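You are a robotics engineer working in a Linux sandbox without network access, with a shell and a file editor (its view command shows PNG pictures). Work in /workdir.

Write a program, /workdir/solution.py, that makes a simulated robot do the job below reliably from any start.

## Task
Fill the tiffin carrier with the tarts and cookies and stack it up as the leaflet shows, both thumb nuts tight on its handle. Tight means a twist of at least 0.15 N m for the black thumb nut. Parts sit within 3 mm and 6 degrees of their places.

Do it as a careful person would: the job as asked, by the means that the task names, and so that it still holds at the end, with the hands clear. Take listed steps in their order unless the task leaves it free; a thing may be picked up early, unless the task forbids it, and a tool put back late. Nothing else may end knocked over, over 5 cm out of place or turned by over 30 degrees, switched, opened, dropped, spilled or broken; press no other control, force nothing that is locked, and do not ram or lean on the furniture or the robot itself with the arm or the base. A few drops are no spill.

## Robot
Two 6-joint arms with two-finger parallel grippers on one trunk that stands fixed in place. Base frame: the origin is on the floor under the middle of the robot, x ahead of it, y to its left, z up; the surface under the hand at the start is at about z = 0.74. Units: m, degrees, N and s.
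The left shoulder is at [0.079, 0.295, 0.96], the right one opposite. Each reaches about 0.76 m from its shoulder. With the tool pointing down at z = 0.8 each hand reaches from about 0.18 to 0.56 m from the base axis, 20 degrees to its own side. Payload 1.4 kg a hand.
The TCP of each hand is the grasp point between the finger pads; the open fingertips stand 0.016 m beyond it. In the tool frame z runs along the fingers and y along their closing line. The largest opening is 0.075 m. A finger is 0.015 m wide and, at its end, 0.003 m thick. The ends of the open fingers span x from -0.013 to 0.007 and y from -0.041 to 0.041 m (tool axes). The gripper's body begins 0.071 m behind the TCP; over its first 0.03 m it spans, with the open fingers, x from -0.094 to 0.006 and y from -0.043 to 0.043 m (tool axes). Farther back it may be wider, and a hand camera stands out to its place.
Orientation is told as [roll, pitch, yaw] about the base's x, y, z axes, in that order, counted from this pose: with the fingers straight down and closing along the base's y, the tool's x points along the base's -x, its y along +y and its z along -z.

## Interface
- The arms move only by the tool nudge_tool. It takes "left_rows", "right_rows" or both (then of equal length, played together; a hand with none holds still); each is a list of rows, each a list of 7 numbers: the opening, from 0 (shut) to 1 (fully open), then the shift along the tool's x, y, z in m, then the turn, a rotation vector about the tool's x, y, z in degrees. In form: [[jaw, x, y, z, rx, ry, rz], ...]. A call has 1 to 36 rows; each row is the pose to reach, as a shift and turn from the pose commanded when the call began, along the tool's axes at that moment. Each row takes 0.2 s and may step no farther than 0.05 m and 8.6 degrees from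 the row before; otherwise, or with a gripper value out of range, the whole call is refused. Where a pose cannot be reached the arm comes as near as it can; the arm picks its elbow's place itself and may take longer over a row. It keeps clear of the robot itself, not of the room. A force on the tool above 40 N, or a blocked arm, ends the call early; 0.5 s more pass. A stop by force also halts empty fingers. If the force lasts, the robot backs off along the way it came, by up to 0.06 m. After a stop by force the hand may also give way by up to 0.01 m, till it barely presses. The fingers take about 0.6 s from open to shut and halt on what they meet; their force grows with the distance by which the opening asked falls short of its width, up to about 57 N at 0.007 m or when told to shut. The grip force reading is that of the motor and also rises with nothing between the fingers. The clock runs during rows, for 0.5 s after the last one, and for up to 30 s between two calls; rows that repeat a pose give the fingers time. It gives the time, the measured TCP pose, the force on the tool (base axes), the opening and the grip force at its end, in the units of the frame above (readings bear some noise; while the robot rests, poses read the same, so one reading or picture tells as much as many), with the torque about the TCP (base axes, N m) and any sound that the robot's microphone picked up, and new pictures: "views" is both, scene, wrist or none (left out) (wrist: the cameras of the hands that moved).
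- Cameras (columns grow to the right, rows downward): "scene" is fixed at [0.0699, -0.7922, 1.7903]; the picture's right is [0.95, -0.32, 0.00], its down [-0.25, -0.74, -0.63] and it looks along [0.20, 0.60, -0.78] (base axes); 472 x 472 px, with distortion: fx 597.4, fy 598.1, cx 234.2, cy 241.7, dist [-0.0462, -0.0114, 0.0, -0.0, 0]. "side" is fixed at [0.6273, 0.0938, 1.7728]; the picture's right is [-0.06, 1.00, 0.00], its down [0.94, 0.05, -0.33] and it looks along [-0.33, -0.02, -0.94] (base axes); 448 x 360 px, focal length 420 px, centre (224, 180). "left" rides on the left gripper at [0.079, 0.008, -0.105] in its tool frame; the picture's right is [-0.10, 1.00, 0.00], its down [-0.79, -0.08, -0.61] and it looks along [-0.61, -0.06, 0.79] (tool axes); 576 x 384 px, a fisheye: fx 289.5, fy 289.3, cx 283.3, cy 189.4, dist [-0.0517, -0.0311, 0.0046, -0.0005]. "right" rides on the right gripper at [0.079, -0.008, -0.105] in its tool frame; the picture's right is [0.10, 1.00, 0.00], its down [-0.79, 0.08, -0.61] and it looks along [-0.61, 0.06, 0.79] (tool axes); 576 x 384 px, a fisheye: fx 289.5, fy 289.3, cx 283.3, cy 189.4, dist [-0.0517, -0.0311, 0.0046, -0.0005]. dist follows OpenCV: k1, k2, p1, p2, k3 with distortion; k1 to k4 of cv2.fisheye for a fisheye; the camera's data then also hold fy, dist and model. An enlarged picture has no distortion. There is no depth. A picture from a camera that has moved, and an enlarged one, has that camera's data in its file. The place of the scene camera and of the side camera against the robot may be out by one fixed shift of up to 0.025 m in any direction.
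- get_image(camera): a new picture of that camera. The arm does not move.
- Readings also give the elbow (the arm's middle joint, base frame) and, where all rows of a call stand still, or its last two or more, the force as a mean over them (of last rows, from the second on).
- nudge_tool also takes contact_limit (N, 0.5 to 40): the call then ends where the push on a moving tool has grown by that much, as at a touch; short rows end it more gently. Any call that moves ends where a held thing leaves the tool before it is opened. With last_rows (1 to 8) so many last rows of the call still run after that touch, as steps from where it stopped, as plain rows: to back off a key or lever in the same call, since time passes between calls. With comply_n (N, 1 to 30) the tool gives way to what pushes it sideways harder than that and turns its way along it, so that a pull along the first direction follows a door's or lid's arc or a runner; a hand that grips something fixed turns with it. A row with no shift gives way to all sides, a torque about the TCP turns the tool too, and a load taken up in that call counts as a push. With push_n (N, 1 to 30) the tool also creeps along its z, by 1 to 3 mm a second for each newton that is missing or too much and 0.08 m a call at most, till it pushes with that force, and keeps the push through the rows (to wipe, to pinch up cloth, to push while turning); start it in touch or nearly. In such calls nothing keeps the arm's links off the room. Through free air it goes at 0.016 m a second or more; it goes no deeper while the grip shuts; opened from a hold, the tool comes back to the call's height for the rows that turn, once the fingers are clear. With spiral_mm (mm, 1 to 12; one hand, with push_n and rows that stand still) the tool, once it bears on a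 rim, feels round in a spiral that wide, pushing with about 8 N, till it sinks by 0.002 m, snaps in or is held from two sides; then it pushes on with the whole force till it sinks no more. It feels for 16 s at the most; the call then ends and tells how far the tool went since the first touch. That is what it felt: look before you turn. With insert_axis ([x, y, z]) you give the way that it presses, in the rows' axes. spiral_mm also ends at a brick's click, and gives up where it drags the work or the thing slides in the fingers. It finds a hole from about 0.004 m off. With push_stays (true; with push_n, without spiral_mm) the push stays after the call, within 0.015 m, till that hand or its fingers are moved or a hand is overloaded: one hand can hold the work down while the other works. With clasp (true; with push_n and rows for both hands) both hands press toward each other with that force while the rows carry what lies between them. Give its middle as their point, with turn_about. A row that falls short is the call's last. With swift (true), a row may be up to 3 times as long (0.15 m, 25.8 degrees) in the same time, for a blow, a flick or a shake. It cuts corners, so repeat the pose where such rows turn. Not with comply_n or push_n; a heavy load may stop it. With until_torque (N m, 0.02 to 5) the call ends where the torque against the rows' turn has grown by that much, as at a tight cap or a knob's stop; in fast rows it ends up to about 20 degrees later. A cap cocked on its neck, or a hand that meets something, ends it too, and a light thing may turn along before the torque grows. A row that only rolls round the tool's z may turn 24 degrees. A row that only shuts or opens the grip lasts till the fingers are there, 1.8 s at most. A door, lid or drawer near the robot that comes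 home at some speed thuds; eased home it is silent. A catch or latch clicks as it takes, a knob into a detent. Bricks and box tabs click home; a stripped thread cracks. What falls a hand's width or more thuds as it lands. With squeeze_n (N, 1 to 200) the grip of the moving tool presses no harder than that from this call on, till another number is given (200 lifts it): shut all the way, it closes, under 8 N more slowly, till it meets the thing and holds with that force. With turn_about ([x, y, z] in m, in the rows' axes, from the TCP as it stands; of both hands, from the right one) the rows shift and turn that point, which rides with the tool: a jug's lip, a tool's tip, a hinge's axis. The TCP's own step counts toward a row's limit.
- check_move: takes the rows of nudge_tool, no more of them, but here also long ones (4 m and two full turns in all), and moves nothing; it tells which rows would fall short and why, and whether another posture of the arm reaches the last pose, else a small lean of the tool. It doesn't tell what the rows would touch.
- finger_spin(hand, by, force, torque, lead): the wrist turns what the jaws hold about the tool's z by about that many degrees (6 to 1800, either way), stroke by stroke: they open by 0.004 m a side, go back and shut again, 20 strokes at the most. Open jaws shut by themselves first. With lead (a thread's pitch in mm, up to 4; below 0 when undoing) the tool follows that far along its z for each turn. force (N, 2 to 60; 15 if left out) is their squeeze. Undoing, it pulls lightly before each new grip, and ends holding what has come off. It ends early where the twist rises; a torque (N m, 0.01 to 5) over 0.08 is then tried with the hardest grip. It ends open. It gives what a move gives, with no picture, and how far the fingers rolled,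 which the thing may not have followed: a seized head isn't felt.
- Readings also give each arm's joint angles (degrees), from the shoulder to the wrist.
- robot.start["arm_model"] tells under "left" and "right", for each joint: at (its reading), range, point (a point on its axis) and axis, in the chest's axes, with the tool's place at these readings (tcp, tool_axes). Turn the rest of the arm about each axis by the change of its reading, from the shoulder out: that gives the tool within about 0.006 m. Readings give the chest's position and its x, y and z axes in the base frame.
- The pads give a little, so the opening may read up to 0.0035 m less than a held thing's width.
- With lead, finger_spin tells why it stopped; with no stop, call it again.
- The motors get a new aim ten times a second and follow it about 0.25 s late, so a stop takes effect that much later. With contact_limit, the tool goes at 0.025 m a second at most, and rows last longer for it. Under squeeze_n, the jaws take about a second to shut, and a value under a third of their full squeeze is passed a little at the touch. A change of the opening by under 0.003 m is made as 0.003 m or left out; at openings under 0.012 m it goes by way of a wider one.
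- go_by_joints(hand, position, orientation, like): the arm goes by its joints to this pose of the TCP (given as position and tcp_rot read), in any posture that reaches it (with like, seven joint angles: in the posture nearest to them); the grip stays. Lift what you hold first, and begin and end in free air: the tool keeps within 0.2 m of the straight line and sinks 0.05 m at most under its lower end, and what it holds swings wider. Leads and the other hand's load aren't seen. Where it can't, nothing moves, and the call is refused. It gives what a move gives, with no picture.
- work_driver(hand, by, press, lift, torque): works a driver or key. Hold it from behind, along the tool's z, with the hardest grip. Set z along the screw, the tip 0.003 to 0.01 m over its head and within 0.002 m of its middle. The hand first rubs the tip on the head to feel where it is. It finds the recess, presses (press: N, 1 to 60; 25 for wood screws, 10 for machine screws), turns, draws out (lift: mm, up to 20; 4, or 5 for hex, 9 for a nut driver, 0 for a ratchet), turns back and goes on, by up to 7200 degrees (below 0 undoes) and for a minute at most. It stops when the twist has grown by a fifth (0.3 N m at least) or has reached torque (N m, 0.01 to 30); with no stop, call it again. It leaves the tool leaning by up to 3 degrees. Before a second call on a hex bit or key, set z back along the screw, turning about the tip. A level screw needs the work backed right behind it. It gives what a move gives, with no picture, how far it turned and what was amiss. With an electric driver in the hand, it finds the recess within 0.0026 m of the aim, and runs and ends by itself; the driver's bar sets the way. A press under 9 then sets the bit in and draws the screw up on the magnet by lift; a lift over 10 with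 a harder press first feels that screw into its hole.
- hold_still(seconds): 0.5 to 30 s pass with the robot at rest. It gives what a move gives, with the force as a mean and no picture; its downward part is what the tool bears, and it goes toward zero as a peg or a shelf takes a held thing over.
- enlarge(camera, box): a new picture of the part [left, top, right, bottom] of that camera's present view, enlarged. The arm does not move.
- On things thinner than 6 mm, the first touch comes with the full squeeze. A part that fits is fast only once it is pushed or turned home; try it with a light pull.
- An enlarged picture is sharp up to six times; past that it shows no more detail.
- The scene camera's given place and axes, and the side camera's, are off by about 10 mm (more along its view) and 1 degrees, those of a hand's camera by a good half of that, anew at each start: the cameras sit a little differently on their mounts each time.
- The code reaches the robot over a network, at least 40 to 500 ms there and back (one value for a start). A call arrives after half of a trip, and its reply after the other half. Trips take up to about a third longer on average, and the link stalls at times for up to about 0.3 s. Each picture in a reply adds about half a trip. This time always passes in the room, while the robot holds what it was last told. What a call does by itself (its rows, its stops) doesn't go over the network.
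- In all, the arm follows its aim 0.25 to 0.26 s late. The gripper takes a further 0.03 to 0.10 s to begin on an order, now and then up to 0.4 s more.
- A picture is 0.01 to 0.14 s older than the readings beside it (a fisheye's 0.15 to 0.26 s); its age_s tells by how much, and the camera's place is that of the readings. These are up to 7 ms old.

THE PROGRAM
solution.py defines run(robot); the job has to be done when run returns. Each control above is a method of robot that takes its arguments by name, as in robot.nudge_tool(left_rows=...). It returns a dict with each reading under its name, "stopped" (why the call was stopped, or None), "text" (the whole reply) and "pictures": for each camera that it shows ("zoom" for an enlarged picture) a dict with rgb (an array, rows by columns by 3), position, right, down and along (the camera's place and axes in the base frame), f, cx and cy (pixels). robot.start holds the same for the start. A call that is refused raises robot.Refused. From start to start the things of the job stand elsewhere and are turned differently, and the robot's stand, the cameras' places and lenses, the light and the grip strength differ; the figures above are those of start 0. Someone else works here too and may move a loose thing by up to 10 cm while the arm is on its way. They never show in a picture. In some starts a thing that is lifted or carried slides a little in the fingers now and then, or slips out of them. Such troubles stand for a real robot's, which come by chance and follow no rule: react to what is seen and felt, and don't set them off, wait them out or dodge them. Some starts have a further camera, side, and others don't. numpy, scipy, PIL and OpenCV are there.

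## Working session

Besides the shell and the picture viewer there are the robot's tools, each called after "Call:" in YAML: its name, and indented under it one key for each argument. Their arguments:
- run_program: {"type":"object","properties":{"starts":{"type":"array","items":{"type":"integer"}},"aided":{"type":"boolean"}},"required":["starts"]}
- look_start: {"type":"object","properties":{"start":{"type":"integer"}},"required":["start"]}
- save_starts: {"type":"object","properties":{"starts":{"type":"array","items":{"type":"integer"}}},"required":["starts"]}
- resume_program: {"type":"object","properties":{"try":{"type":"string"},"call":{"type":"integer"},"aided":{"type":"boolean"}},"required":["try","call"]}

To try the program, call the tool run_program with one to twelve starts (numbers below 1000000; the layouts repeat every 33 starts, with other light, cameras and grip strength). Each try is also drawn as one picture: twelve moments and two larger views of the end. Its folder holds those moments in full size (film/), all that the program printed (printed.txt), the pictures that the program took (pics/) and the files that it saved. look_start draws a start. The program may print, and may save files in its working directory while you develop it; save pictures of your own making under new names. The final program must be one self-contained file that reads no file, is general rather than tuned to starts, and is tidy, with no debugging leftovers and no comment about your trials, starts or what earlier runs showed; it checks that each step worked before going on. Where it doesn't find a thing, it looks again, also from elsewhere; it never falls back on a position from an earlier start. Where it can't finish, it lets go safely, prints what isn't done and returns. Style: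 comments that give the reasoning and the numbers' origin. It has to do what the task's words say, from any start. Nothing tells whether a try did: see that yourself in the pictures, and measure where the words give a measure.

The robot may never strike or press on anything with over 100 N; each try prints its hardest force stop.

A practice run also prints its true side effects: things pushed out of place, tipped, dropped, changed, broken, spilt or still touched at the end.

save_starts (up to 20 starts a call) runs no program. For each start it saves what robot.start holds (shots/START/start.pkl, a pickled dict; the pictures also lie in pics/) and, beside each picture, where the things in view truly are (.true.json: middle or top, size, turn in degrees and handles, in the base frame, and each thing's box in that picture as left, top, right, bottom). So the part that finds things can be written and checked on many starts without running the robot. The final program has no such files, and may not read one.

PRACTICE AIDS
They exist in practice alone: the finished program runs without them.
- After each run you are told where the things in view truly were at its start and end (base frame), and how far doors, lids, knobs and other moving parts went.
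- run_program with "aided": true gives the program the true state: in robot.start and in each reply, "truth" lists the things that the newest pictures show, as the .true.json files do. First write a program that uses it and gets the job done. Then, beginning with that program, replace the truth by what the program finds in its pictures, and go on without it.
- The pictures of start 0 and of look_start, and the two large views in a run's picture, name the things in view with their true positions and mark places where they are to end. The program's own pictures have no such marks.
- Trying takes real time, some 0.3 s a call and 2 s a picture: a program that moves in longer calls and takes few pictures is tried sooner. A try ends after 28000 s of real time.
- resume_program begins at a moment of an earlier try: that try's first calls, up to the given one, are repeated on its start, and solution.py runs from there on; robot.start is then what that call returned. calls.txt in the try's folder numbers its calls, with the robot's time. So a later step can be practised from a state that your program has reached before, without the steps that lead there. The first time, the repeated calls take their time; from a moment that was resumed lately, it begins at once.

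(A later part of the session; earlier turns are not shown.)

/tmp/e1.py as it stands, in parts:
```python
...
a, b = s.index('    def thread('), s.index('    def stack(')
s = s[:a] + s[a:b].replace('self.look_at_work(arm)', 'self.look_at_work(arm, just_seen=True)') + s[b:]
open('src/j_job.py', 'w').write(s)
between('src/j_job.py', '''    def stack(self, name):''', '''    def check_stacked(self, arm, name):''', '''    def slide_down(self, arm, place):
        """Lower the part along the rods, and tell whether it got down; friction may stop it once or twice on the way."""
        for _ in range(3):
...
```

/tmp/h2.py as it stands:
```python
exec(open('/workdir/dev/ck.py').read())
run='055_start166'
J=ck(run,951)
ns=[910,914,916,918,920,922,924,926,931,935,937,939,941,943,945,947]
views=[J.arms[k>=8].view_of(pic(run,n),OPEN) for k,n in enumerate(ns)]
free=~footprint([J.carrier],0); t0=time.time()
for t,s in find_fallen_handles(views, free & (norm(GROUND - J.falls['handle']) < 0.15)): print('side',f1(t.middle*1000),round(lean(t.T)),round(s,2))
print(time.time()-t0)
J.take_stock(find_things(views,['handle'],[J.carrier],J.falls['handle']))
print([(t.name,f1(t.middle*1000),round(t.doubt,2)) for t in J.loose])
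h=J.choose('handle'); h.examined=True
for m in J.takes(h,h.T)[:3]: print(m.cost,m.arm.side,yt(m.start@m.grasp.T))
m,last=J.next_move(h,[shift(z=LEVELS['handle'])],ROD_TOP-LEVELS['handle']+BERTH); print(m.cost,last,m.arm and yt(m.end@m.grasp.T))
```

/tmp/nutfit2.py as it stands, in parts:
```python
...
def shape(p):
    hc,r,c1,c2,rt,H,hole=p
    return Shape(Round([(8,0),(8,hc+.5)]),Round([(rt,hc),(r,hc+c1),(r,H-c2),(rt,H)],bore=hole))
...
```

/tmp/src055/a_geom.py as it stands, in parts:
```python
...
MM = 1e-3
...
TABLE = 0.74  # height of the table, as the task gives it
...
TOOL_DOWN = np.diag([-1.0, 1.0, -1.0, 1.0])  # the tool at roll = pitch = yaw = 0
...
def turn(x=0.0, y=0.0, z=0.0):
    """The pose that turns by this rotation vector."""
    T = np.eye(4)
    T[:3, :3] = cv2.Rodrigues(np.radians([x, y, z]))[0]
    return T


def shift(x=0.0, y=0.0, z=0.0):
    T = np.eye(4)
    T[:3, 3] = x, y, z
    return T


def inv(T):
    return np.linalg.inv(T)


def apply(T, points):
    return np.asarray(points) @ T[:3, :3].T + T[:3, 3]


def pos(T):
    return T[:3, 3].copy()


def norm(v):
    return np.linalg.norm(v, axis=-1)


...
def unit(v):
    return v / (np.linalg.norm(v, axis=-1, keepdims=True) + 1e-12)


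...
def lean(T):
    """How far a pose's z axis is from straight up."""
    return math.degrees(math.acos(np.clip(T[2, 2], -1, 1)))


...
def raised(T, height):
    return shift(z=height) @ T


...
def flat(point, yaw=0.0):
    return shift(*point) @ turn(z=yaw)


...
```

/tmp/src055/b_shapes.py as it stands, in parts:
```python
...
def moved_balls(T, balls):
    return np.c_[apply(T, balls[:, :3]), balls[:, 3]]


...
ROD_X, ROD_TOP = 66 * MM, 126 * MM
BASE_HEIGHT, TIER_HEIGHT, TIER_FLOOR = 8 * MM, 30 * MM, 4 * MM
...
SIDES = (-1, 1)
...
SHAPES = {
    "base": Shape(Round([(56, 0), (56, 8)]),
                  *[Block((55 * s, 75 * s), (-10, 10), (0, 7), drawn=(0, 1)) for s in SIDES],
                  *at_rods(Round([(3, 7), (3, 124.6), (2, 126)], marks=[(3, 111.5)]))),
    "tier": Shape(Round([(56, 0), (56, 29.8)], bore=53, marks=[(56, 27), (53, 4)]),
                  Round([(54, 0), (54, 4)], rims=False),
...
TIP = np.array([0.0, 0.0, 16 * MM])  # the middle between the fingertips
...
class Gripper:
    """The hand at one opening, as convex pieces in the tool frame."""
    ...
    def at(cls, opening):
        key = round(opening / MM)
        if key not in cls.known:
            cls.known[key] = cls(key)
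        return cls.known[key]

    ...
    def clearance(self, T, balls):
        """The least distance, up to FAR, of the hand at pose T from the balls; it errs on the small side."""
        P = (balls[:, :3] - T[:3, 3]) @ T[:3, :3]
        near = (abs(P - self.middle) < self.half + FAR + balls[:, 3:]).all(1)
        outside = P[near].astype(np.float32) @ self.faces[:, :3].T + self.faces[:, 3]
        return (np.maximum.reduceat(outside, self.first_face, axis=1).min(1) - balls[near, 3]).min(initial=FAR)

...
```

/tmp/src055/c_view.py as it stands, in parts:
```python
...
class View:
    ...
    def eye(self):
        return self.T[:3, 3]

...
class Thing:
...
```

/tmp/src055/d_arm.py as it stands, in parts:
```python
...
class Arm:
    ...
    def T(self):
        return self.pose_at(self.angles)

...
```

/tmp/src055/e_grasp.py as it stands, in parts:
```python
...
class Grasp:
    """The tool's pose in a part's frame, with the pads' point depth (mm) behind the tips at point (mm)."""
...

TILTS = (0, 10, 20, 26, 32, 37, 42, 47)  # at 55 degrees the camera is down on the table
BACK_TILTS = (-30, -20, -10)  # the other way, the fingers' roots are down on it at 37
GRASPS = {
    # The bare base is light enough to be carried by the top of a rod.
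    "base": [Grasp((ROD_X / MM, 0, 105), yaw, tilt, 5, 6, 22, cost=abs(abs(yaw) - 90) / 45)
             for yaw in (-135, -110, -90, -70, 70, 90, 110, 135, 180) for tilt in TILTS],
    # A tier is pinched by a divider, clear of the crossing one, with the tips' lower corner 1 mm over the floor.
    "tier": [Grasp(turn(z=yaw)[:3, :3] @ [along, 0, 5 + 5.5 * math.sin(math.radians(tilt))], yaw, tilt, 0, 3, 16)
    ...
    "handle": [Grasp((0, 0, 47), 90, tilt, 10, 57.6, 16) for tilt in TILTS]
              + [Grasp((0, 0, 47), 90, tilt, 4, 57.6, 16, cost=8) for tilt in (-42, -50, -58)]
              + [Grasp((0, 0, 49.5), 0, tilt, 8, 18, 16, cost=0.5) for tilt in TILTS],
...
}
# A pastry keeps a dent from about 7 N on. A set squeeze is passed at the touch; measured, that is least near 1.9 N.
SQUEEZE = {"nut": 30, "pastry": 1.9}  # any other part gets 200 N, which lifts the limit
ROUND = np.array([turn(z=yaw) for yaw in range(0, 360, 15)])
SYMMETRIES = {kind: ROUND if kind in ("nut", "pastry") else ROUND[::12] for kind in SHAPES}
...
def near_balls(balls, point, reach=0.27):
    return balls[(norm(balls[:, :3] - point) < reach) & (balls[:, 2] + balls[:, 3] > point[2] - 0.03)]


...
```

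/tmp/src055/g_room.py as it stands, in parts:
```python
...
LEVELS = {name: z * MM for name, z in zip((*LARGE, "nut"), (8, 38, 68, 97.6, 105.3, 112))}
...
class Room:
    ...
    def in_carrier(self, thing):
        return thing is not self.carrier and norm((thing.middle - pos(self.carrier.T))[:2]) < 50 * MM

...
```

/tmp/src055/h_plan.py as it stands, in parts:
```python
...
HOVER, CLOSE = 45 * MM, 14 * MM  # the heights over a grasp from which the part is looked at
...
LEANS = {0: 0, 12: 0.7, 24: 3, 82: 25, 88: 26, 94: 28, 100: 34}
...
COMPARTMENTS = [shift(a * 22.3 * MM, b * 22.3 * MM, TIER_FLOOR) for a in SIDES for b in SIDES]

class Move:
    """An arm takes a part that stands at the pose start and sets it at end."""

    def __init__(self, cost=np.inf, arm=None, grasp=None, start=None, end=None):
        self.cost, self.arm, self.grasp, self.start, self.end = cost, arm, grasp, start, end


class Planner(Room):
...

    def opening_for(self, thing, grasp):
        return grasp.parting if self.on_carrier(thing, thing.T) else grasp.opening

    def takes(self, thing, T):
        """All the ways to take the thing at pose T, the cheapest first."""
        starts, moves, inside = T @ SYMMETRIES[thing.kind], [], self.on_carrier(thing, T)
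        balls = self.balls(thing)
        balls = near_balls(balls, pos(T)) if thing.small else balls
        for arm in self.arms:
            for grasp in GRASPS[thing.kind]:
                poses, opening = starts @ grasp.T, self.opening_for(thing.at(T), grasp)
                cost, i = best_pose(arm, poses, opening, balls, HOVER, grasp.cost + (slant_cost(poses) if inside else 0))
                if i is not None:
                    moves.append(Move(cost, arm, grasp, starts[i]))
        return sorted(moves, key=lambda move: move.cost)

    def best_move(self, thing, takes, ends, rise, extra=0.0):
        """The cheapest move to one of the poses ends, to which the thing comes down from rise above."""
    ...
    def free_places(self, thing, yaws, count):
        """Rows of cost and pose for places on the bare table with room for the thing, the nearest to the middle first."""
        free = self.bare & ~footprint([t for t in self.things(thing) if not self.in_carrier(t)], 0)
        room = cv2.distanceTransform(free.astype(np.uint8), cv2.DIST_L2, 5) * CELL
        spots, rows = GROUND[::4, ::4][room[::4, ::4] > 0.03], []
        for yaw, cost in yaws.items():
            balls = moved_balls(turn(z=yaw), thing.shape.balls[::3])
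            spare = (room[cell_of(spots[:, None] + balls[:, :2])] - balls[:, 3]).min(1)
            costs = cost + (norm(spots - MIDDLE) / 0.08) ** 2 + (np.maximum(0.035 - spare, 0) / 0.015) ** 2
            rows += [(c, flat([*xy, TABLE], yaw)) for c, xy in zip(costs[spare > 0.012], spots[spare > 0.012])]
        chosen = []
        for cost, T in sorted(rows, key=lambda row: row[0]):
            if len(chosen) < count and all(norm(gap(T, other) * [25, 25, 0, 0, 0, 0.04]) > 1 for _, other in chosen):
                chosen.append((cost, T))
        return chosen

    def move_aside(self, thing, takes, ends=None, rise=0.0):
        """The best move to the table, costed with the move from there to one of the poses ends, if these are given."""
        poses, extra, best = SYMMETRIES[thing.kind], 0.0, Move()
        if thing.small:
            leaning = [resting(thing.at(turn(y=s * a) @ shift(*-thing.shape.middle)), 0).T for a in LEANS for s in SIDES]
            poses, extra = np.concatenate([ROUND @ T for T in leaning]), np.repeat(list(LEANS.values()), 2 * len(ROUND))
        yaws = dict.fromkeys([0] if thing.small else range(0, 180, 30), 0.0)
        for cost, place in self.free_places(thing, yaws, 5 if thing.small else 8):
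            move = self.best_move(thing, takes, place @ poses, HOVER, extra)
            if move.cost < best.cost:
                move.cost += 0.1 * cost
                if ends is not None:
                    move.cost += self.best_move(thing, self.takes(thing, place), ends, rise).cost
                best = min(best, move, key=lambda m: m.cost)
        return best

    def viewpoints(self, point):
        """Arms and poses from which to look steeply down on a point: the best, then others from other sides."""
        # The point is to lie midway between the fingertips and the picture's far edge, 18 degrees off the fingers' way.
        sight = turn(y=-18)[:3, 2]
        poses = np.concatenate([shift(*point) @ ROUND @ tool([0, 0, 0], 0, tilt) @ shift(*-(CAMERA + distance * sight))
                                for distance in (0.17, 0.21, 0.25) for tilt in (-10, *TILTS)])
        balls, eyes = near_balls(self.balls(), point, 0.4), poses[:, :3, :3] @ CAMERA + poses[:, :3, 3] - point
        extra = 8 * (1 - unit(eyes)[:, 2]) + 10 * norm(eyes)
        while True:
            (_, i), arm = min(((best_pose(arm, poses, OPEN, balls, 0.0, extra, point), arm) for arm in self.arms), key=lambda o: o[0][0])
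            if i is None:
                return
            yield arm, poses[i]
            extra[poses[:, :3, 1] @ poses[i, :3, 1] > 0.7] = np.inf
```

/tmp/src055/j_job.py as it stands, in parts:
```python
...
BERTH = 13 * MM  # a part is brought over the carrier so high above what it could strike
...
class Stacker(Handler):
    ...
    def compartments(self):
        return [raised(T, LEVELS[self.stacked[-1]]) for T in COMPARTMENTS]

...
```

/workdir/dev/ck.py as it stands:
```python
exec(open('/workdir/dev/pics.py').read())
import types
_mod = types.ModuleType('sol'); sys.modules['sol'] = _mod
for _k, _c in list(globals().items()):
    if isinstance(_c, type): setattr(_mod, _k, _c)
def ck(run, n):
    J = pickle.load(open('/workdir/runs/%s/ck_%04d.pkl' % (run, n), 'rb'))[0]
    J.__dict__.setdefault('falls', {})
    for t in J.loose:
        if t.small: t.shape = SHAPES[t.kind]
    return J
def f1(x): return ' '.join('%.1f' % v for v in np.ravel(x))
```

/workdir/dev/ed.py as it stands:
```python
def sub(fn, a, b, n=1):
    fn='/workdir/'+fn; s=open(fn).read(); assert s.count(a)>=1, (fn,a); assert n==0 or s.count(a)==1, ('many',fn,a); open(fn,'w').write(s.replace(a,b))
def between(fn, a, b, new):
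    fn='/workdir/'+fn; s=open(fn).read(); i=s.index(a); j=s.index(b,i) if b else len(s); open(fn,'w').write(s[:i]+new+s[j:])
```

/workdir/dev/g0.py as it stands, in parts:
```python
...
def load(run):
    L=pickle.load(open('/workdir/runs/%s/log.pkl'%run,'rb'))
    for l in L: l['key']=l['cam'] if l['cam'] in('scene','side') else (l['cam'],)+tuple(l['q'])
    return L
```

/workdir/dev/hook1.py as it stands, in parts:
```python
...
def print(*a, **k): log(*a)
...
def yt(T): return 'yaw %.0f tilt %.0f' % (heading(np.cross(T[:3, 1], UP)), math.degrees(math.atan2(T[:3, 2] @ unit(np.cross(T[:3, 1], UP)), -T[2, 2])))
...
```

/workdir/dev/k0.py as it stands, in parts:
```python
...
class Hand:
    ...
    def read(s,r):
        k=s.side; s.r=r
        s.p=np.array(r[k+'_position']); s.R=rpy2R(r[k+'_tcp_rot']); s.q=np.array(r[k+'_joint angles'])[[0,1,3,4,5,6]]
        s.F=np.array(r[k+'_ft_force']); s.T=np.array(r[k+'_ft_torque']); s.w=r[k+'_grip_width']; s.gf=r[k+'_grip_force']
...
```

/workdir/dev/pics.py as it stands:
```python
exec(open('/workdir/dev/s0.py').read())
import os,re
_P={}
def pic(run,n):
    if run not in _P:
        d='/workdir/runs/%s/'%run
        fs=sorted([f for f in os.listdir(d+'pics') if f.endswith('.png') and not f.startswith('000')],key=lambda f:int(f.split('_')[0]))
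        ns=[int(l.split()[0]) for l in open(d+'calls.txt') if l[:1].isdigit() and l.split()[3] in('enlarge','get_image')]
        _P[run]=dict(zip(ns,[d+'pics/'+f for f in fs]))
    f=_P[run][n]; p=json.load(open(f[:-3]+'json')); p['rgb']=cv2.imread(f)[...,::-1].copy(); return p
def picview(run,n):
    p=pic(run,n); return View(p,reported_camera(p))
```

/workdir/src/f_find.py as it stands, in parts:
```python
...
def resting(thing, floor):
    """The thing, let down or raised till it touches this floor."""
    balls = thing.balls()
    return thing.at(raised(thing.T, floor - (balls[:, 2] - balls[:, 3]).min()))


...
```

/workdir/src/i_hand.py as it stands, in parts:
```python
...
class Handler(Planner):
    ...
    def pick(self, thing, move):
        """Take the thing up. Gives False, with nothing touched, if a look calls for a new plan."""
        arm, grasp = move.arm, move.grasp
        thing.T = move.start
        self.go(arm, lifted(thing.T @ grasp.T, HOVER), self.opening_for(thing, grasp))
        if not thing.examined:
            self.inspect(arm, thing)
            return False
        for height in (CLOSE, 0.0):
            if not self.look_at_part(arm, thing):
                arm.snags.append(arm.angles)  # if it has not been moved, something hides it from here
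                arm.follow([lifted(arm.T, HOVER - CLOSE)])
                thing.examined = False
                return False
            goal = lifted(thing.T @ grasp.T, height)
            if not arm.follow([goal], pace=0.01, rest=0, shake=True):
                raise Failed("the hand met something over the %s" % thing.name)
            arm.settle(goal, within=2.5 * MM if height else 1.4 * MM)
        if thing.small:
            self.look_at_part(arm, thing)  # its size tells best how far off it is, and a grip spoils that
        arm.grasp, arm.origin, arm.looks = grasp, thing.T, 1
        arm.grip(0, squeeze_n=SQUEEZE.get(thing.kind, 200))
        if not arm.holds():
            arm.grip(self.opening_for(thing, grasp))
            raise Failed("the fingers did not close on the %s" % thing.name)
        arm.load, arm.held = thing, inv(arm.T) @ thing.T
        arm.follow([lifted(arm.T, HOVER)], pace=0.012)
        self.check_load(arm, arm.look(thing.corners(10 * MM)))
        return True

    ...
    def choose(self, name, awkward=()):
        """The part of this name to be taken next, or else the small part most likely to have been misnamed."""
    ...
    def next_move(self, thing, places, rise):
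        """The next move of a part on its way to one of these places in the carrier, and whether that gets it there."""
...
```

```bash
cd /workdir && cat >> /tmp/h2.py <<'EOF'
pickle.dump(J,open('/tmp/J166.pkl','wb'))
EOF
OMP_NUM_THREADS=1 python /tmp/h2.py >/dev/null; cat > /tmp/h3.py <<'EOF'
exec(open('/workdir/dev/ck.py').read())
J=pickle.load(open('/tmp/J166.pkl','rb')); h=J.choose('handle')
ends=J.carrier.T@shift(z=LEVELS['handle'])@SYMMETRIES['handle']
for z,depth in ((47,4),(50,4),(49.5,1)):
  for tilt in (-58,-50,-42,42,50,58):
    GRASPS['handle']=[Grasp((0,0,z),90,tilt,depth,57.6,16)]
    tk=J.takes(h,h.T); m=J.best_move(h,tk,ends,35*MM); a=J.move_aside(h,tk)
    print(z,depth,tilt,[(round(t.cost),t.arm.side[0],yt(t.start@t.grasp.T)) for t in tk],'direct %.0f aside %.0f'%(m.cost,a.cost))
EOF
OMP_NUM_THREADS=1 python /tmp/h3.py
```

```text
47 4 -58 [(5, 'l', 'yaw -3 tilt 11'), (5, 'r', 'yaw -3 tilt 11')] direct inf aside inf
47 4 -50 [(82, 'r', 'yaw -3 tilt 19'), (111, 'l', 'yaw -3 tilt 19')] direct 87 aside 105
47 4 -42 [] direct inf aside inf
47 4 42 [] direct inf aside inf
47 4 50 [] direct inf aside inf
47 4 58 [] direct inf aside inf
50 4 -58 [(4, 'l', 'yaw -3 tilt 11'), (4, 'r', 'yaw -3 tilt 11')] direct inf aside inf
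50 4 -50 [(82, 'r', 'yaw -3 tilt 19'), (112, 'l', 'yaw -3 tilt 19')] direct 87 aside 104
50 4 -42 [] direct inf aside inf
50 4 42 [] direct inf aside inf
50 4 50 [] direct inf aside inf
50 4 58 [] direct inf aside inf
49.5 1 -58 [(2, 'l', 'yaw -3 tilt 11'), (2, 'r', 'yaw -3 tilt 11')] direct inf aside inf
49.5 1 -50 [(66, 'l', 'yaw -3 tilt 19'), (66, 'r', 'yaw -3 tilt 19')] direct 71 aside 85
49.5 1 -42 [] direct inf aside inf
49.5 1 42 [] direct inf aside inf
49.5 1 50 [] direct inf aside inf
49.5 1 58 [] direct inf aside inf
```

```bash
cd /workdir && sed -n 38,50p src/h_plan.py && cat > /tmp/e3.py <<'EOF'
import sys; sys.path.insert(0, '/workdir/dev')
from ed import sub, between
sub('src/h_plan.py', '''        for yaw, cost in yaws.items():
            balls = moved_balls(turn(z=yaw), thing.shape.balls[::3])
''', '''        for yaw, cost in yaws.items():
            balls = moved_balls(turn(z=yaw) @ (LYING_HANDLE if has_fallen(thing) else np.eye(4)), thing.shape.balls[::3])
''')
sub('src/h_plan.py', '''

class Move:
''', '''LYING_HANDLE = shift(z=9 * MM) @ turn(x=90) @ shift(*-SHAPES["handle"].middle)


def has_fallen(thing):
    return thing.kind == "handle" and lean(thing.T) > 45


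class Move:
''')
between('src/h_plan.py', '''        poses, extra, best = SYMMETRIES[thing.kind], 0.0, Move()''', '''    def viewpoints(self, point):''', '''        postures, extra, best = [SYMMETRIES[thing.kind]], 0.0, Move()
        if thing.small:
            leaning = [resting(thing.at(turn(y=s * a) @ shift(*-thing.shape.middle)), 0).T for a in LEANS for s in SIDES]
            postures, extra = [np.concatenate([ROUND @ T for T in leaning])], np.repeat(list(LEANS.values()), 2 * len(ROUND))
        if has_fallen(thing):  # where it lies there may be no room to stand it up, so it may be laid elsewhere first
            postures += [T @ LYING_HANDLE @ postures[0] for T in postures[0]]
        yaws = dict.fromkeys([0] if thing.small else range(0, 180, 30), 0.0)
        for (cost, place), poses in product(self.free_places(thing, yaws, 5 if thing.small else 8), postures):
            move = self.best_move(thing, takes, place @ poses, HOVER, extra)
            if move.cost < best.cost:
                move.cost += 0.1 * cost
                if ends is not None:
                    move.cost += self.best_move(thing, self.takes(thing, place if thing.small else move.end), ends, rise).cost
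                best = min(best, move, key=lambda m: m.cost)
        return best

''')
sub('src/e_grasp.py', 'for tilt in (-42, -50, -58)]', 'for tilt in (-42, -50, -58, -75, -90, -105)]')
EOF
python /tmp/e3.py; head -22 src/a_geom.py; cat > /tmp/h3.py <<'EOF'
exec(open('/workdir/dev/ck.py').read())
J=pickle.load(open('/tmp/J166.pkl','rb')); h=J.choose('handle')
rng=np.random.default_rng(0)
for T in [h.T]+[flat([*(np.array([.30,.1])+rng.uniform(-.03,.03,2)),TABLE],y)@LYING_HANDLE for y in range(0,360,30)]:
    h.T=T; out=[]; t0=time.time()
    for k in range(3):
        m,last=J.next_move(h,[shift(z=LEVELS['handle'])],ROD_TOP-LEVELS['handle']+BERTH)
        if not m.arm: out.append('none'); break
        out.append('%.0f %s (%s -> %s) to %s lean %.0f'%(m.cost,m.arm.side[0],yt(m.start@m.grasp.T),yt(m.end@m.grasp.T),f1(pos(m.end)[:2]*1000),lean(m.end)))
        if last: break
        h.T=m.end
    print(' | '.join(out),'%.0fs'%(time.time()-t0))
    J.loose=[t for t in J.loose if t.name!='chocolate']
EOF
```

```text
        return sorted(moves, key=lambda move: move.cost)

    def best_move(self, thing, takes, ends, rise, extra=0.0):
        """The cheapest move to one of the poses ends, to which the thing comes down from rise above."""
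        balls, inside, best = near_balls(self.balls(thing), pos(ends[0]), 0.33), self.on_carrier(thing, ends[0]), Move()
        for take in takes:
            if take.cost >= best.cost:
                break
            poses = ends @ take.grasp.T
            costs = extra + (slant_cost(poses) if inside else 0)
            cost, i = best_pose(take.arm, poses, take.grasp.parting, balls, rise, costs, most=best.cost - take.cost)
            if i is not None:
                best = Move(take.cost + cost, take.arm, take.grasp, take.start, ends[i])
import math
from functools import partial

import cv2
import numpy as np
from scipy.spatial import ConvexHull
from scipy.spatial.transform import Rotation

# ---------------------------------------------------------------------------------------------
# Poses. A pose is a 4 x 4 matrix; lengths are in metres and angles in degrees.
# ---------------------------------------------------------------------------------------------
MM = 1e-3
UP = np.array([0.0, 0.0, 1.0])
TABLE = 0.74  # height of the table, as the task gives it
BEAM_FACE, BEAM_LEVELS = 0.162, (0.8, 0.847)  # the beam that carries the arms, as its own cameras show it
TOOL_DOWN = np.diag([-1.0, 1.0, -1.0, 1.0])  # the tool at roll = pitch = yaw = 0


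class Failed(Exception):
    """A step could not be done."""
```

```bash
cd /workdir && sed -i 's/^from functools import partial$/from functools import partial\nfrom itertools import product/' src/a_geom.py && cat > /tmp/sl.py <<'EOF'
exec(open('/workdir/dev/ck.py').read())
J=ck('055_start186',551); lvl=LEVELS['yellow']; C=J.carrier.T
J.loose=[t for t in J.loose if not J.in_carrier(t)]
rng=np.random.default_rng(1); tier=SHAPES['tier']
def sample():
    while True:
        p=Thing('chocolate','pastry',flat([*rng.uniform(.008,.045,2),0],rng.uniform(0,360))@turn(y=82)@shift(*-SHAPES['pastry'].middle))
        p=resting(p,TIER_FLOOR); X=apply(p.T,np.array([[r*math.cos(a),r*math.sin(a),z] for r,z in ((.013,0),(.0149,.0136),(.0131,.0181),(.0084,.021)) for a in np.arange(24)*math.pi/12]))
        gapw=.053-norm(X[:,:2]).max()
        if gapw<0 or ((X[:,2]<.013)&(X[:,:2].min(1)<.0015)).any(): continue
        if gapw>.002 and rng.random()<.8: continue
        k=rng.integers(4); p.T=C@shift(z=lvl)@turn(z=90*k)@p.T; q=pos(inv(C)@p.T)[:2]
        J.filling=[raised(T,lvl) for T in COMPARTMENTS if norm(np.sign(pos(T)[:2])-np.sign(q))>0 and rng.random()<.5]
        return p,gapw
OLD=list(GRASPS['pastry'])
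def G(T,width,cost):
    g=Grasp((0,0,0),0,0,0,width,12,cost=cost); g.T=T; return g
FACE=[Grasp((0,0,10.5),0,0,depth,21,12,roll=s*90,cost=0) for s in SIDES for depth in (2,-2)]
FACE2=[G(shift(x*MM,0,10.5*MM)@turn(x=s*r)@TOOL_DOWN@shift(z=depth*MM-TIP[2]),21,0) for s in SIDES for r in (90,) for depth in (2,-2) for x in (-4,0,4)]
SHALLOW=[Grasp((0,0,z),0,tilt,1,29.4,12,roll) for tilt in range(-180,180,5) if 55<abs(tilt)<125 for z in (12,) for roll in (0,)]
SHIFT=[Grasp((0,0,z),0,tilt,1,29.4,12,roll) for tilt in range(-180,180,10) if 55<abs(tilt)<125 for z in (9,15) for roll in (0,)]
for k in range(int(sys.argv[1])):
    p,gw=sample(); out=[]
    for gs in (OLD,FACE,FACE2,SHALLOW,SHIFT):
        GRASPS['pastry']=gs; tk=J.takes(p,p.T)
        out.append('%4.0f/%4.1f'%(tk[0].cost,1000*Gripper.at(tk[0].grasp.parting).clearance(tk[0].start@tk[0].grasp.T,J.balls())) if tk else '   -/   -')
    L=inv(C)@p.T; print('gap %4.1f axis.out %5.2f '%(gw*1000,L[:2,2]@unit(apply(L,p.shape.middle)[:2])),'   '.join(out),flush=True)
EOF
(OMP_NUM_THREADS=1 timeout 500 python /tmp/h3.py > /tmp/o1.txt 2>&1 &  OMP_NUM_THREADS=1 timeout 500 python /tmp/sl.py 30 > /tmp/o2.txt 2>&1; wait); cat /tmp/o1.txt /tmp/o2.txt | cut -c1-220
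```

```text
27 r (yaw -3 tilt 11 -> yaw 30 tilt 32) to 573.1 14.7 lean 90 | 13 r (yaw 30 tilt 40 -> yaw 172 tilt -50) to 416.0 102.0 lean 0 1s
27 r (yaw 90 tilt 48 -> yaw 172 tilt -42) to 416.0 102.0 lean 0 0s
14 r (yaw 120 tilt 40 -> yaw 172 tilt -50) to 416.0 102.0 lean 0 0s
none 0s
none 0s
none 0s
none 0s
none 0s
20 l (yaw -60 tilt 48 -> yaw -120 tilt -42) to 300.0 80.0 lean 0 | 2 r (yaw 60 tilt 37 -> yaw -8 tilt 37) to 416.0 102.0 lean 0 1s
none 0s
none 0s
none 0s
14 r (yaw 60 tilt 48 -> yaw 172 tilt -42) to 416.0 102.0 lean 0 0s
gap  1.2 axis.out -0.68    64/-2.7     98/-0.2     96/ 1.8     19/-0.9     13/-0.9
gap  0.0 axis.out  0.73    57/-2.6     17/-0.4     10/-0.6     53/-1.6     11/-0.9
gap  3.8 axis.out -0.29    14/-0.9     11/ 2.8      8/ 1.9     10/-0.6      7/ 1.2
gap  0.5 axis.out -0.38    57/-1.3     10/ 0.6      6/ 3.7     13/-0.9     12/-0.8
gap  1.6 axis.out -0.34    58/-2.7     15/-0.3     11/ 1.8     12/-0.3     12/-0.9
gap  0.5 axis.out  0.93    22/-0.8     58/-3.0     56/-2.3     20/-0.2     16/-0.2
gap  0.4 axis.out  0.54    57/-2.6     25/-0.6      7/ 1.7     56/-2.5     55/-2.4
gap  8.7 axis.out -0.36     9/ 0.7     14/ 5.2      8/ 5.4      6/ 1.9      6/ 1.3
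gap  3.3 axis.out -0.96     9/ 2.3     55/-2.3     53/-1.6      5/ 3.0      5/ 2.9
gap 11.8 axis.out  0.42    11/-0.6      2/ 4.1      2/ 4.1      8/ 1.0      5/ 1.9
gap  0.0 axis.out  0.99    60/-1.3     55/-2.4     55/-2.4     19/-0.7     12/ 1.2
gap  8.5 axis.out -0.87     8/ 1.3      7/ 1.4      6/ 1.4      4/ 2.7      4/ 2.8
gap  0.6 axis.out -0.65    57/-2.0     17/-0.0     15/ 0.7     12/-0.9     10/-0.5
gap  3.8 axis.out  0.24    58/-2.9      4/ 4.5      2/ 5.4     37/-1.0     13/-0.9
gap  0.8 axis.out -0.30    59/-1.6     17/-0.9     11/ 1.5     14/-0.9     14/-0.9
gap  1.2 axis.out -0.89    15/ 0.4      -/   -     59/-2.3     10/ 1.3      8/ 2.5
gap  0.9 axis.out  0.35    75/-2.7      9/ 1.7      5/ 2.8     58/-3.0     57/-2.8
gap  0.3 axis.out  0.85    57/-2.7     59/-1.2     14/-0.8     13/-0.8     11/-0.0
gap  2.5 axis.out  0.18    59/-3.0      6/ 3.6      2/ 5.6     30/-0.9     12/-0.5
gap  0.7 axis.out -0.19    60/-2.9      9/ 0.3      5/ 1.6     56/-2.4     56/-1.9
gap  0.6 axis.out -0.97    13/-0.6      -/   -      -/   -     10/ 0.2      5/ 2.2
gap  1.0 axis.out -0.46    60/-2.0     54/-0.3     49/ 0.8     56/-1.4     11/ 0.2
gap  8.3 axis.out -0.95     9/ 0.6      7/ 1.0      5/ 2.3      5/ 4.6      6/ 3.2
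gap  0.6 axis.out  0.07    48/-0.8      6/ 1.8      2/ 4.6     52/-1.4     52/-1.4
gap 11.1 axis.out  0.92    10/ 1.7      4/ 3.4      3/ 4.3      4/ 3.8      5/ 3.5
gap  1.7 axis.out  0.32    62/-1.9      5/ 2.1      2/ 4.3     22/-0.8     14/-0.8
gap  0.2 axis.out -0.20    61/-2.9     10/ 1.8      7/ 1.9     56/-2.4     58/-2.1
gap  0.1 axis.out  0.99    15/-1.0     57/-2.7     57/-2.7     12/-0.8      7/ 1.2
gap  0.9 axis.out  0.53    58/-2.1      5/ 2.3      4/ 2.3     19/-0.7     15/-0.7
gap  5.5 axis.out -0.26    11/ 0.7     12/ 1.2     12/ 1.2      8/ 1.1      8/ 1.0
```

```bash
cd /workdir && cat > /tmp/e4.py <<'EOF'
import sys; sys.path.insert(0, '/workdir/dev')
from ed import sub, between
sub('src/e_grasp.py', 'for tilt in (-42, -50, -58, -75, -90, -105)]', 'for tilt in (-105, -90, -75, -58, -50, -42, 75, 90, 105)]')
sub('src/e_grasp.py', '''TILTS = (0, 10''', '''def fishing():
    """Shallow grasps, by the rim or by top and bottom, for a pastry that has fallen on its side against a tier's wall."""
    return ([Grasp((0, 0, z), 0, tilt * s, 1, 29.4, 12, cost=3) for s in SIDES for tilt in range(60, 121, 10) for z in (9, 12, 15)]
            + [Grasp((x, 0, 10.5), 0, 0, depth, 21, 12, 90 * s, cost=1 + abs(x) / 8 - depth / 4)
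               for s in SIDES for x in (-4, 0, 4) for depth in (2, -2)])


TILTS = (0, 10''')
sub('src/h_plan.py', '''        balls = near_balls(balls, pos(T)) if thing.small else balls
        for arm in self.arms:
            for grasp in GRASPS[thing.kind]:
''', '''        balls = near_balls(balls, pos(T)) if thing.small else balls
        cramped = self.is_cramped(thing.at(T))
        for arm in self.arms:
            for grasp in GRASPS[thing.kind] + (FISHING if cramped else []):
''')
sub('src/h_plan.py', '''                    moves.append(Move(cost, arm, grasp, starts[i]))
''', '''                    moves.append(Move(cost * (3 if cramped else 1), arm, grasp, starts[i]))  # there room is worth a further move
''')
sub('src/h_plan.py', '''    def opening_for(self, thing, grasp):''', '''    def is_cramped(self, thing):
        return thing.kind == "pastry" and self.in_carrier(thing) and lean(thing.T) > 45

    def opening_for(self, thing, grasp):''')
s = open('src/e_grasp.py').read()
a, b = s.index('def fishing():'), s.index('TILTS = (0, 10')
s = s[:a] + s[b:]
s = s.replace('''# A pastry keeps a dent''', '''# Shallow grasps, by the rim or by top and bottom, for a pastry that has fallen on its side against a tier's wall.
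FISHING = [Grasp((0, 0, z), 0, tilt * s, 1, 29.4, 12, cost=3) for s in SIDES for tilt in range(60, 121, 10) for z in (9, 12, 15)]
FISHING += [Grasp((x, 0, 10.5), 0, 0, depth, 21, 12, 90 * s, cost=1 + abs(x) / 8 - depth / 4)
            for s in SIDES for x in (-4, 0, 4) for depth in (2, -2)]
# A pastry keeps a dent''')
open('src/e_grasp.py', 'w').write(s)
sub('src/i_hand.py', '''        for height in (CLOSE, 0.0):
''', '''        for height in (CLOSE + 8 * MM, CLOSE / 2, 0.0) if self.is_cramped(thing) else (CLOSE, 0.0):  # first over the wall's rim
''')
sub('src/i_hand.py', '''within=2.5 * MM if height else 1.4 * MM)''', '''within=2.5 * MM if height == CLOSE else 1.4 * MM)''')
s = open('/tmp/sl.py').read()
s = s[:s.index('OLD=list')] + '''
for k in range(int(sys.argv[1])):
    p,gw=sample(); p.examined=True; J.loose=[t for t in J.loose if not J.in_carrier(t)]+[p]; t0=time.time()
    m,last=J.next_move(p,J.compartments(),39*MM)
    L=inv(J.carrier.T)@p.T
    print('gap %4.1f axis.out %5.2f '%(gw*1000,L[:2,2]@unit(apply(L,p.shape.middle)[:2])), m.arm and '%.0f w %.0f room %.1f %s -> lean %.0f %s'%(m.cost,m.grasp.width*1000,1000*Gripper.at(m.grasp.parting).clearance(m.start@m.grasp.T,J.balls(p)),yt(m.start@m.grasp.T),lean(m.end),yt(m.end@m.grasp.T)),'%.0fs'%(time.time()-t0),flush=True)
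'''
open('/tmp/sl2.py', 'w').write(s)
EOF
python /tmp/e4.py; (OMP_NUM_THREADS=1 timeout 500 python /tmp/h3.py > /tmp/o1.txt 2>&1 &  OMP_NUM_THREADS=1 timeout 200 python /tmp/sl2.py 24 > /tmp/o2.txt 2>&1; wait); cat /tmp/o1.txt /tmp/o2.txt | cut -c1-220
```

```text
26 r (yaw -3 tilt 11 -> yaw 60 tilt 32) to 314.4 97.3 lean 90 | 11 l (yaw -120 tilt -15 -> yaw -8 tilt 75) to 416.0 102.0 lean 0 1s
13 l (yaw -90 tilt -15 -> yaw -8 tilt 75) to 416.0 102.0 lean 0 0s
11 l (yaw -60 tilt -15 -> yaw -8 tilt 75) to 416.0 102.0 lean 0 0s
none 0s
none 0s
none 0s
none 0s
none 0s
15 r (yaw 120 tilt -15 -> yaw -8 tilt 75) to 416.0 102.0 lean 0 0s
13 r (yaw 150 tilt -0 -> yaw -8 tilt 90) to 416.0 102.0 lean 0 0s
none 0s
none 1s
11 l (yaw -120 tilt -15 -> yaw -8 tilt 75) to 416.0 102.0 lean 0 0s
gap  1.2 axis.out -0.68  63 w 29 room -0.9 yaw 94 tilt 22 -> lean 24 yaw 165 tilt -36 7s
gap  0.0 axis.out  0.73  75 w 29 room -0.9 yaw -2 tilt 11 -> lean 82 yaw 60 tilt 8 7s
gap  3.8 axis.out -0.29  51 w 29 room 0.0 yaw -56 tilt 23 -> lean 24 yaw 45 tilt -36 6s
gap  0.5 axis.out -0.38  56 w 29 room -0.8 yaw 4 tilt -1 -> lean 24 yaw 30 tilt 56 7s
gap  1.6 axis.out -0.34  58 w 29 room -0.9 yaw 88 tilt 22 -> lean 24 yaw 165 tilt -36 7s
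gap  0.5 axis.out  0.93  90 w 29 room -0.2 yaw 30 tilt 2 -> lean 82 yaw 60 tilt 2 7s
gap  0.4 axis.out  0.54  181 w 29 room -2.6 yaw 149 tilt -22 -> lean 12 yaw 30 tilt 48 10s
gap  8.7 axis.out -0.36  43 w 29 room 1.1 yaw -31 tilt 22 -> lean 24 yaw 45 tilt -36 10s
gap  3.3 axis.out -0.96  56 w 29 room 2.9 yaw 11 tilt 18 -> lean 82 yaw 60 tilt 18 9s
gap 11.8 axis.out  0.42  58 w 29 room 1.9 yaw 145 tilt 8 -> lean 82 yaw 60 tilt 8 8s
gap  0.0 axis.out  0.99  79 w 29 room 1.2 yaw 32 tilt 2 -> lean 82 yaw -60 tilt 2 7s
gap  8.5 axis.out -0.87  54 w 29 room 2.8 yaw 94 tilt 18 -> lean 82 yaw 60 tilt 18 6s
gap  0.6 axis.out -0.65  54 w 29 room -0.2 yaw 5 tilt 22 -> lean 24 yaw 45 tilt -36 6s
gap  3.8 axis.out  0.24  82 w 29 room -0.9 yaw 110 tilt 22 -> lean 82 yaw 60 tilt 18 8s
gap  0.8 axis.out -0.30  63 w 29 room -0.9 yaw 47 tilt 24 -> lean 24 yaw 165 tilt -36 5s
gap  1.2 axis.out -0.89  43 w 29 room 2.5 yaw 156 tilt -22 -> lean 12 yaw 30 tilt 48 9s
gap  0.9 axis.out  0.35  211 w 29 room -1.6 yaw -66 tilt 22 -> lean 24 yaw 45 tilt -36 8s
gap  0.3 axis.out  0.85  76 w 29 room -0.0 yaw 144 tilt 22 -> lean 82 yaw 60 tilt 18 7s
gap  2.5 axis.out  0.18  79 w 29 room -0.5 yaw 112 tilt 22 -> lean 82 yaw 60 tilt 18 7s
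gap  0.7 axis.out -0.19  201 w 29 room -3.0 yaw -67 tilt 28 -> lean 24 yaw 45 tilt -31 7s
gap  0.6 axis.out -0.97  57 w 29 room 2.2 yaw 97 tilt 8 -> lean 82 yaw 60 tilt 8 7s
gap  1.0 axis.out -0.46  56 w 29 room 0.2 yaw 110 tilt 23 -> lean 24 yaw 165 tilt -36 7s
gap  8.3 axis.out -0.95  47 w 29 room 2.5 yaw -141 tilt 22 -> lean 24 yaw 45 tilt -36 7s
gap  0.6 axis.out  0.07  153 w 29 room -0.8 yaw -79 tilt -27 -> lean 12 yaw 70 tilt 43 10s
```

```bash
cd /workdir; wc -l src/*; cat src/h_plan*
```

```text
   125 src/a_geom.py
   215 src/b_shapes.py
   256 src/c_view.py
   230 src/d_arm.py
   132 src/e_grasp.py
   501 src/f_find.py
   162 src/g_room.py
   109 src/h_plan.py
   253 src/i_hand.py
   185 src/j_job.py
   214 src/k_nuts.py
    90 src/l_run.py
  2472 total
# ---------------------------------------------------------------------------------------------
# Choosing the arm, the grasp and, where one move will not do, a place on the table in between.
# ---------------------------------------------------------------------------------------------
HOVER, CLOSE = 45 * MM, 14 * MM  # the heights over a grasp from which the part is looked at
MIDDLE = np.array([0.41, 0.0])  # here both hands reach well from many sides
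# A small part let go at up to 24 degrees falls upright. One that stood on its head is laid on its side first.
LEANS = {0: 0, 12: 0.7, 24: 3, 82: 25, 88: 26, 94: 28, 100: 34}
# The places of the pastries: in the middle of each of a tier's four compartments, 31.5 mm from its axis.
COMPARTMENTS = [shift(a * 22.3 * MM, b * 22.3 * MM, TIER_FLOOR) for a in SIDES for b in SIDES]
LYING_HANDLE = shift(z=9 * MM) @ turn(x=90) @ shift(*-SHAPES["handle"].middle)


def has_fallen(thing):
    return thing.kind == "handle" and lean(thing.T) > 45


class Move:
    """An arm takes a part that stands at the pose start and sets it at end."""

    def __init__(self, cost=np.inf, arm=None, grasp=None, start=None, end=None):
        self.cost, self.arm, self.grasp, self.start, self.end = cost, arm, grasp, start, end


class Planner(Room):
    def on_carrier(self, thing, T):
        """Whether T is a small part's place in a tier or on a rod."""
        return thing.small and norm((pos(T) - pos(self.carrier.T))[:2]) < ROD_X + 5 * MM

    def is_cramped(self, thing):
        return thing.kind == "pastry" and self.in_carrier(thing) and lean(thing.T) > 45

    def opening_for(self, thing, grasp):
        return grasp.parting if self.on_carrier(thing, thing.T) else grasp.opening

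    def takes(self, thing, T):
        """All the ways to take the thing at pose T, the cheapest first."""
        starts, moves, inside = T @ SYMMETRIES[thing.kind], [], self.on_carrier(thing, T)
        balls = self.balls(thing)
        balls = near_balls(balls, pos(T)) if thing.small else balls
        cramped = self.is_cramped(thing.at(T))
        for arm in self.arms:
            for grasp in GRASPS[thing.kind] + (FISHING if cramped else []):
                poses, opening = starts @ grasp.T, self.opening_for(thing.at(T), grasp)
                cost, i = best_pose(arm, poses, opening, balls, HOVER, grasp.cost + (slant_cost(poses) if inside else 0))
                if i is not None:
                    moves.append(Move(cost * (3 if cramped else 1), arm, grasp, starts[i]))  # there room is worth a further move
        return sorted(moves, key=lambda move: move.cost)

    def best_move(self, thing, takes, ends, rise, extra=0.0):
        """The cheapest move to one of the poses ends, to which the thing comes down from rise above."""
        balls, inside, best = near_balls(self.balls(thing), pos(ends[0]), 0.33), self.on_carrier(thing, ends[0]), Move()
        for take in takes:
            if take.cost >= best.cost:
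                break
            poses = ends @ take.grasp.T
            costs = extra + (slant_cost(poses) if inside else 0)
            cost, i = best_pose(take.arm, poses, take.grasp.parting, balls, rise, costs, most=best.cost - take.cost)
            if i is not None:
                best = Move(take.cost + cost, take.arm, take.grasp, take.start, ends[i])
        return best

    def free_places(self, thing, yaws, count):
        """Rows of cost and pose for places on the bare table with room for the thing, the nearest to the middle first."""
        free = self.bare & ~footprint([t for t in self.things(thing) if not self.in_carrier(t)], 0)
        room = cv2.distanceTransform(free.astype(np.uint8), cv2.DIST_L2, 5) * CELL
        spots, rows = GROUND[::4, ::4][room[::4, ::4] > 0.03], []
        for yaw, cost in yaws.items():
            balls = moved_balls(turn(z=yaw) @ (LYING_HANDLE if has_fallen(thing) else np.eye(4)), thing.shape.balls[::3])
            spare = (room[cell_of(spots[:, None] + balls[:, :2])] - balls[:, 3]).min(1)
            costs = cost + (norm(spots - MIDDLE) / 0.08) ** 2 + (np.maximum(0.035 - spare, 0) / 0.015) ** 2
            rows += [(c, flat([*xy, TABLE], yaw)) for c, xy in zip(costs[spare > 0.012], spots[spare > 0.012])]
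        chosen = []
        for cost, T in sorted(rows, key=lambda row: row[0]):
            if len(chosen) < count and all(norm(gap(T, other) * [25, 25, 0, 0, 0, 0.04]) > 1 for _, other in chosen):
                chosen.append((cost, T))
        return chosen

    def move_aside(self, thing, takes, ends=None, rise=0.0):
        """The best move to the table, costed with the move from there to one of the poses ends, if these are given."""
        postures, extra, best = [SYMMETRIES[thing.kind]], 0.0, Move()
        if thing.small:
            leaning = [resting(thing.at(turn(y=s * a) @ shift(*-thing.shape.middle)), 0).T for a in LEANS for s in SIDES]
            postures, extra = [np.concatenate([ROUND @ T for T in leaning])], np.repeat(list(LEANS.values()), 2 * len(ROUND))
        if has_fallen(thing):  # where it lies there may be no room to stand it up, so it may be laid elsewhere first
            postures += [T @ LYING_HANDLE @ postures[0] for T in postures[0]]
        yaws = dict.fromkeys([0] if thing.small else range(0, 180, 30), 0.0)
        for (cost, place), poses in product(self.free_places(thing, yaws, 5 if thing.small else 8), postures):
            move = self.best_move(thing, takes, place @ poses, HOVER, extra)
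            if move.cost < best.cost:
                move.cost += 0.1 * cost
                if ends is not None:
                    move.cost += self.best_move(thing, self.takes(thing, place if thing.small else move.end), ends, rise).cost
                best = min(best, move, key=lambda m: m.cost)
        return best

    def viewpoints(self, point):
        """Arms and poses from which to look steeply down on a point: the best, then others from other sides."""
        # The point is to lie midway between the fingertips and the picture's far edge, 18 degrees off the fingers' way.
        sight = turn(y=-18)[:3, 2]
        poses = np.concatenate([shift(*point) @ ROUND @ tool([0, 0, 0], 0, tilt) @ shift(*-(CAMERA + distance * sight))
                                for distance in (0.17, 0.21, 0.25) for tilt in (-10, *TILTS)])
        balls, eyes = near_balls(self.balls(), point, 0.4), poses[:, :3, :3] @ CAMERA + poses[:, :3, 3] - point
        extra = 8 * (1 - unit(eyes)[:, 2]) + 10 * norm(eyes)
        while True:
            (_, i), arm = min(((best_pose(arm, poses, OPEN, balls, 0.0, extra, point), arm) for arm in self.arms), key=lambda o: o[0][0])
            if i is None:
                return
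            yield arm, poses[i]
            extra[poses[:, :3, 1] @ poses[i, :3, 1] > 0.7] = np.inf
```

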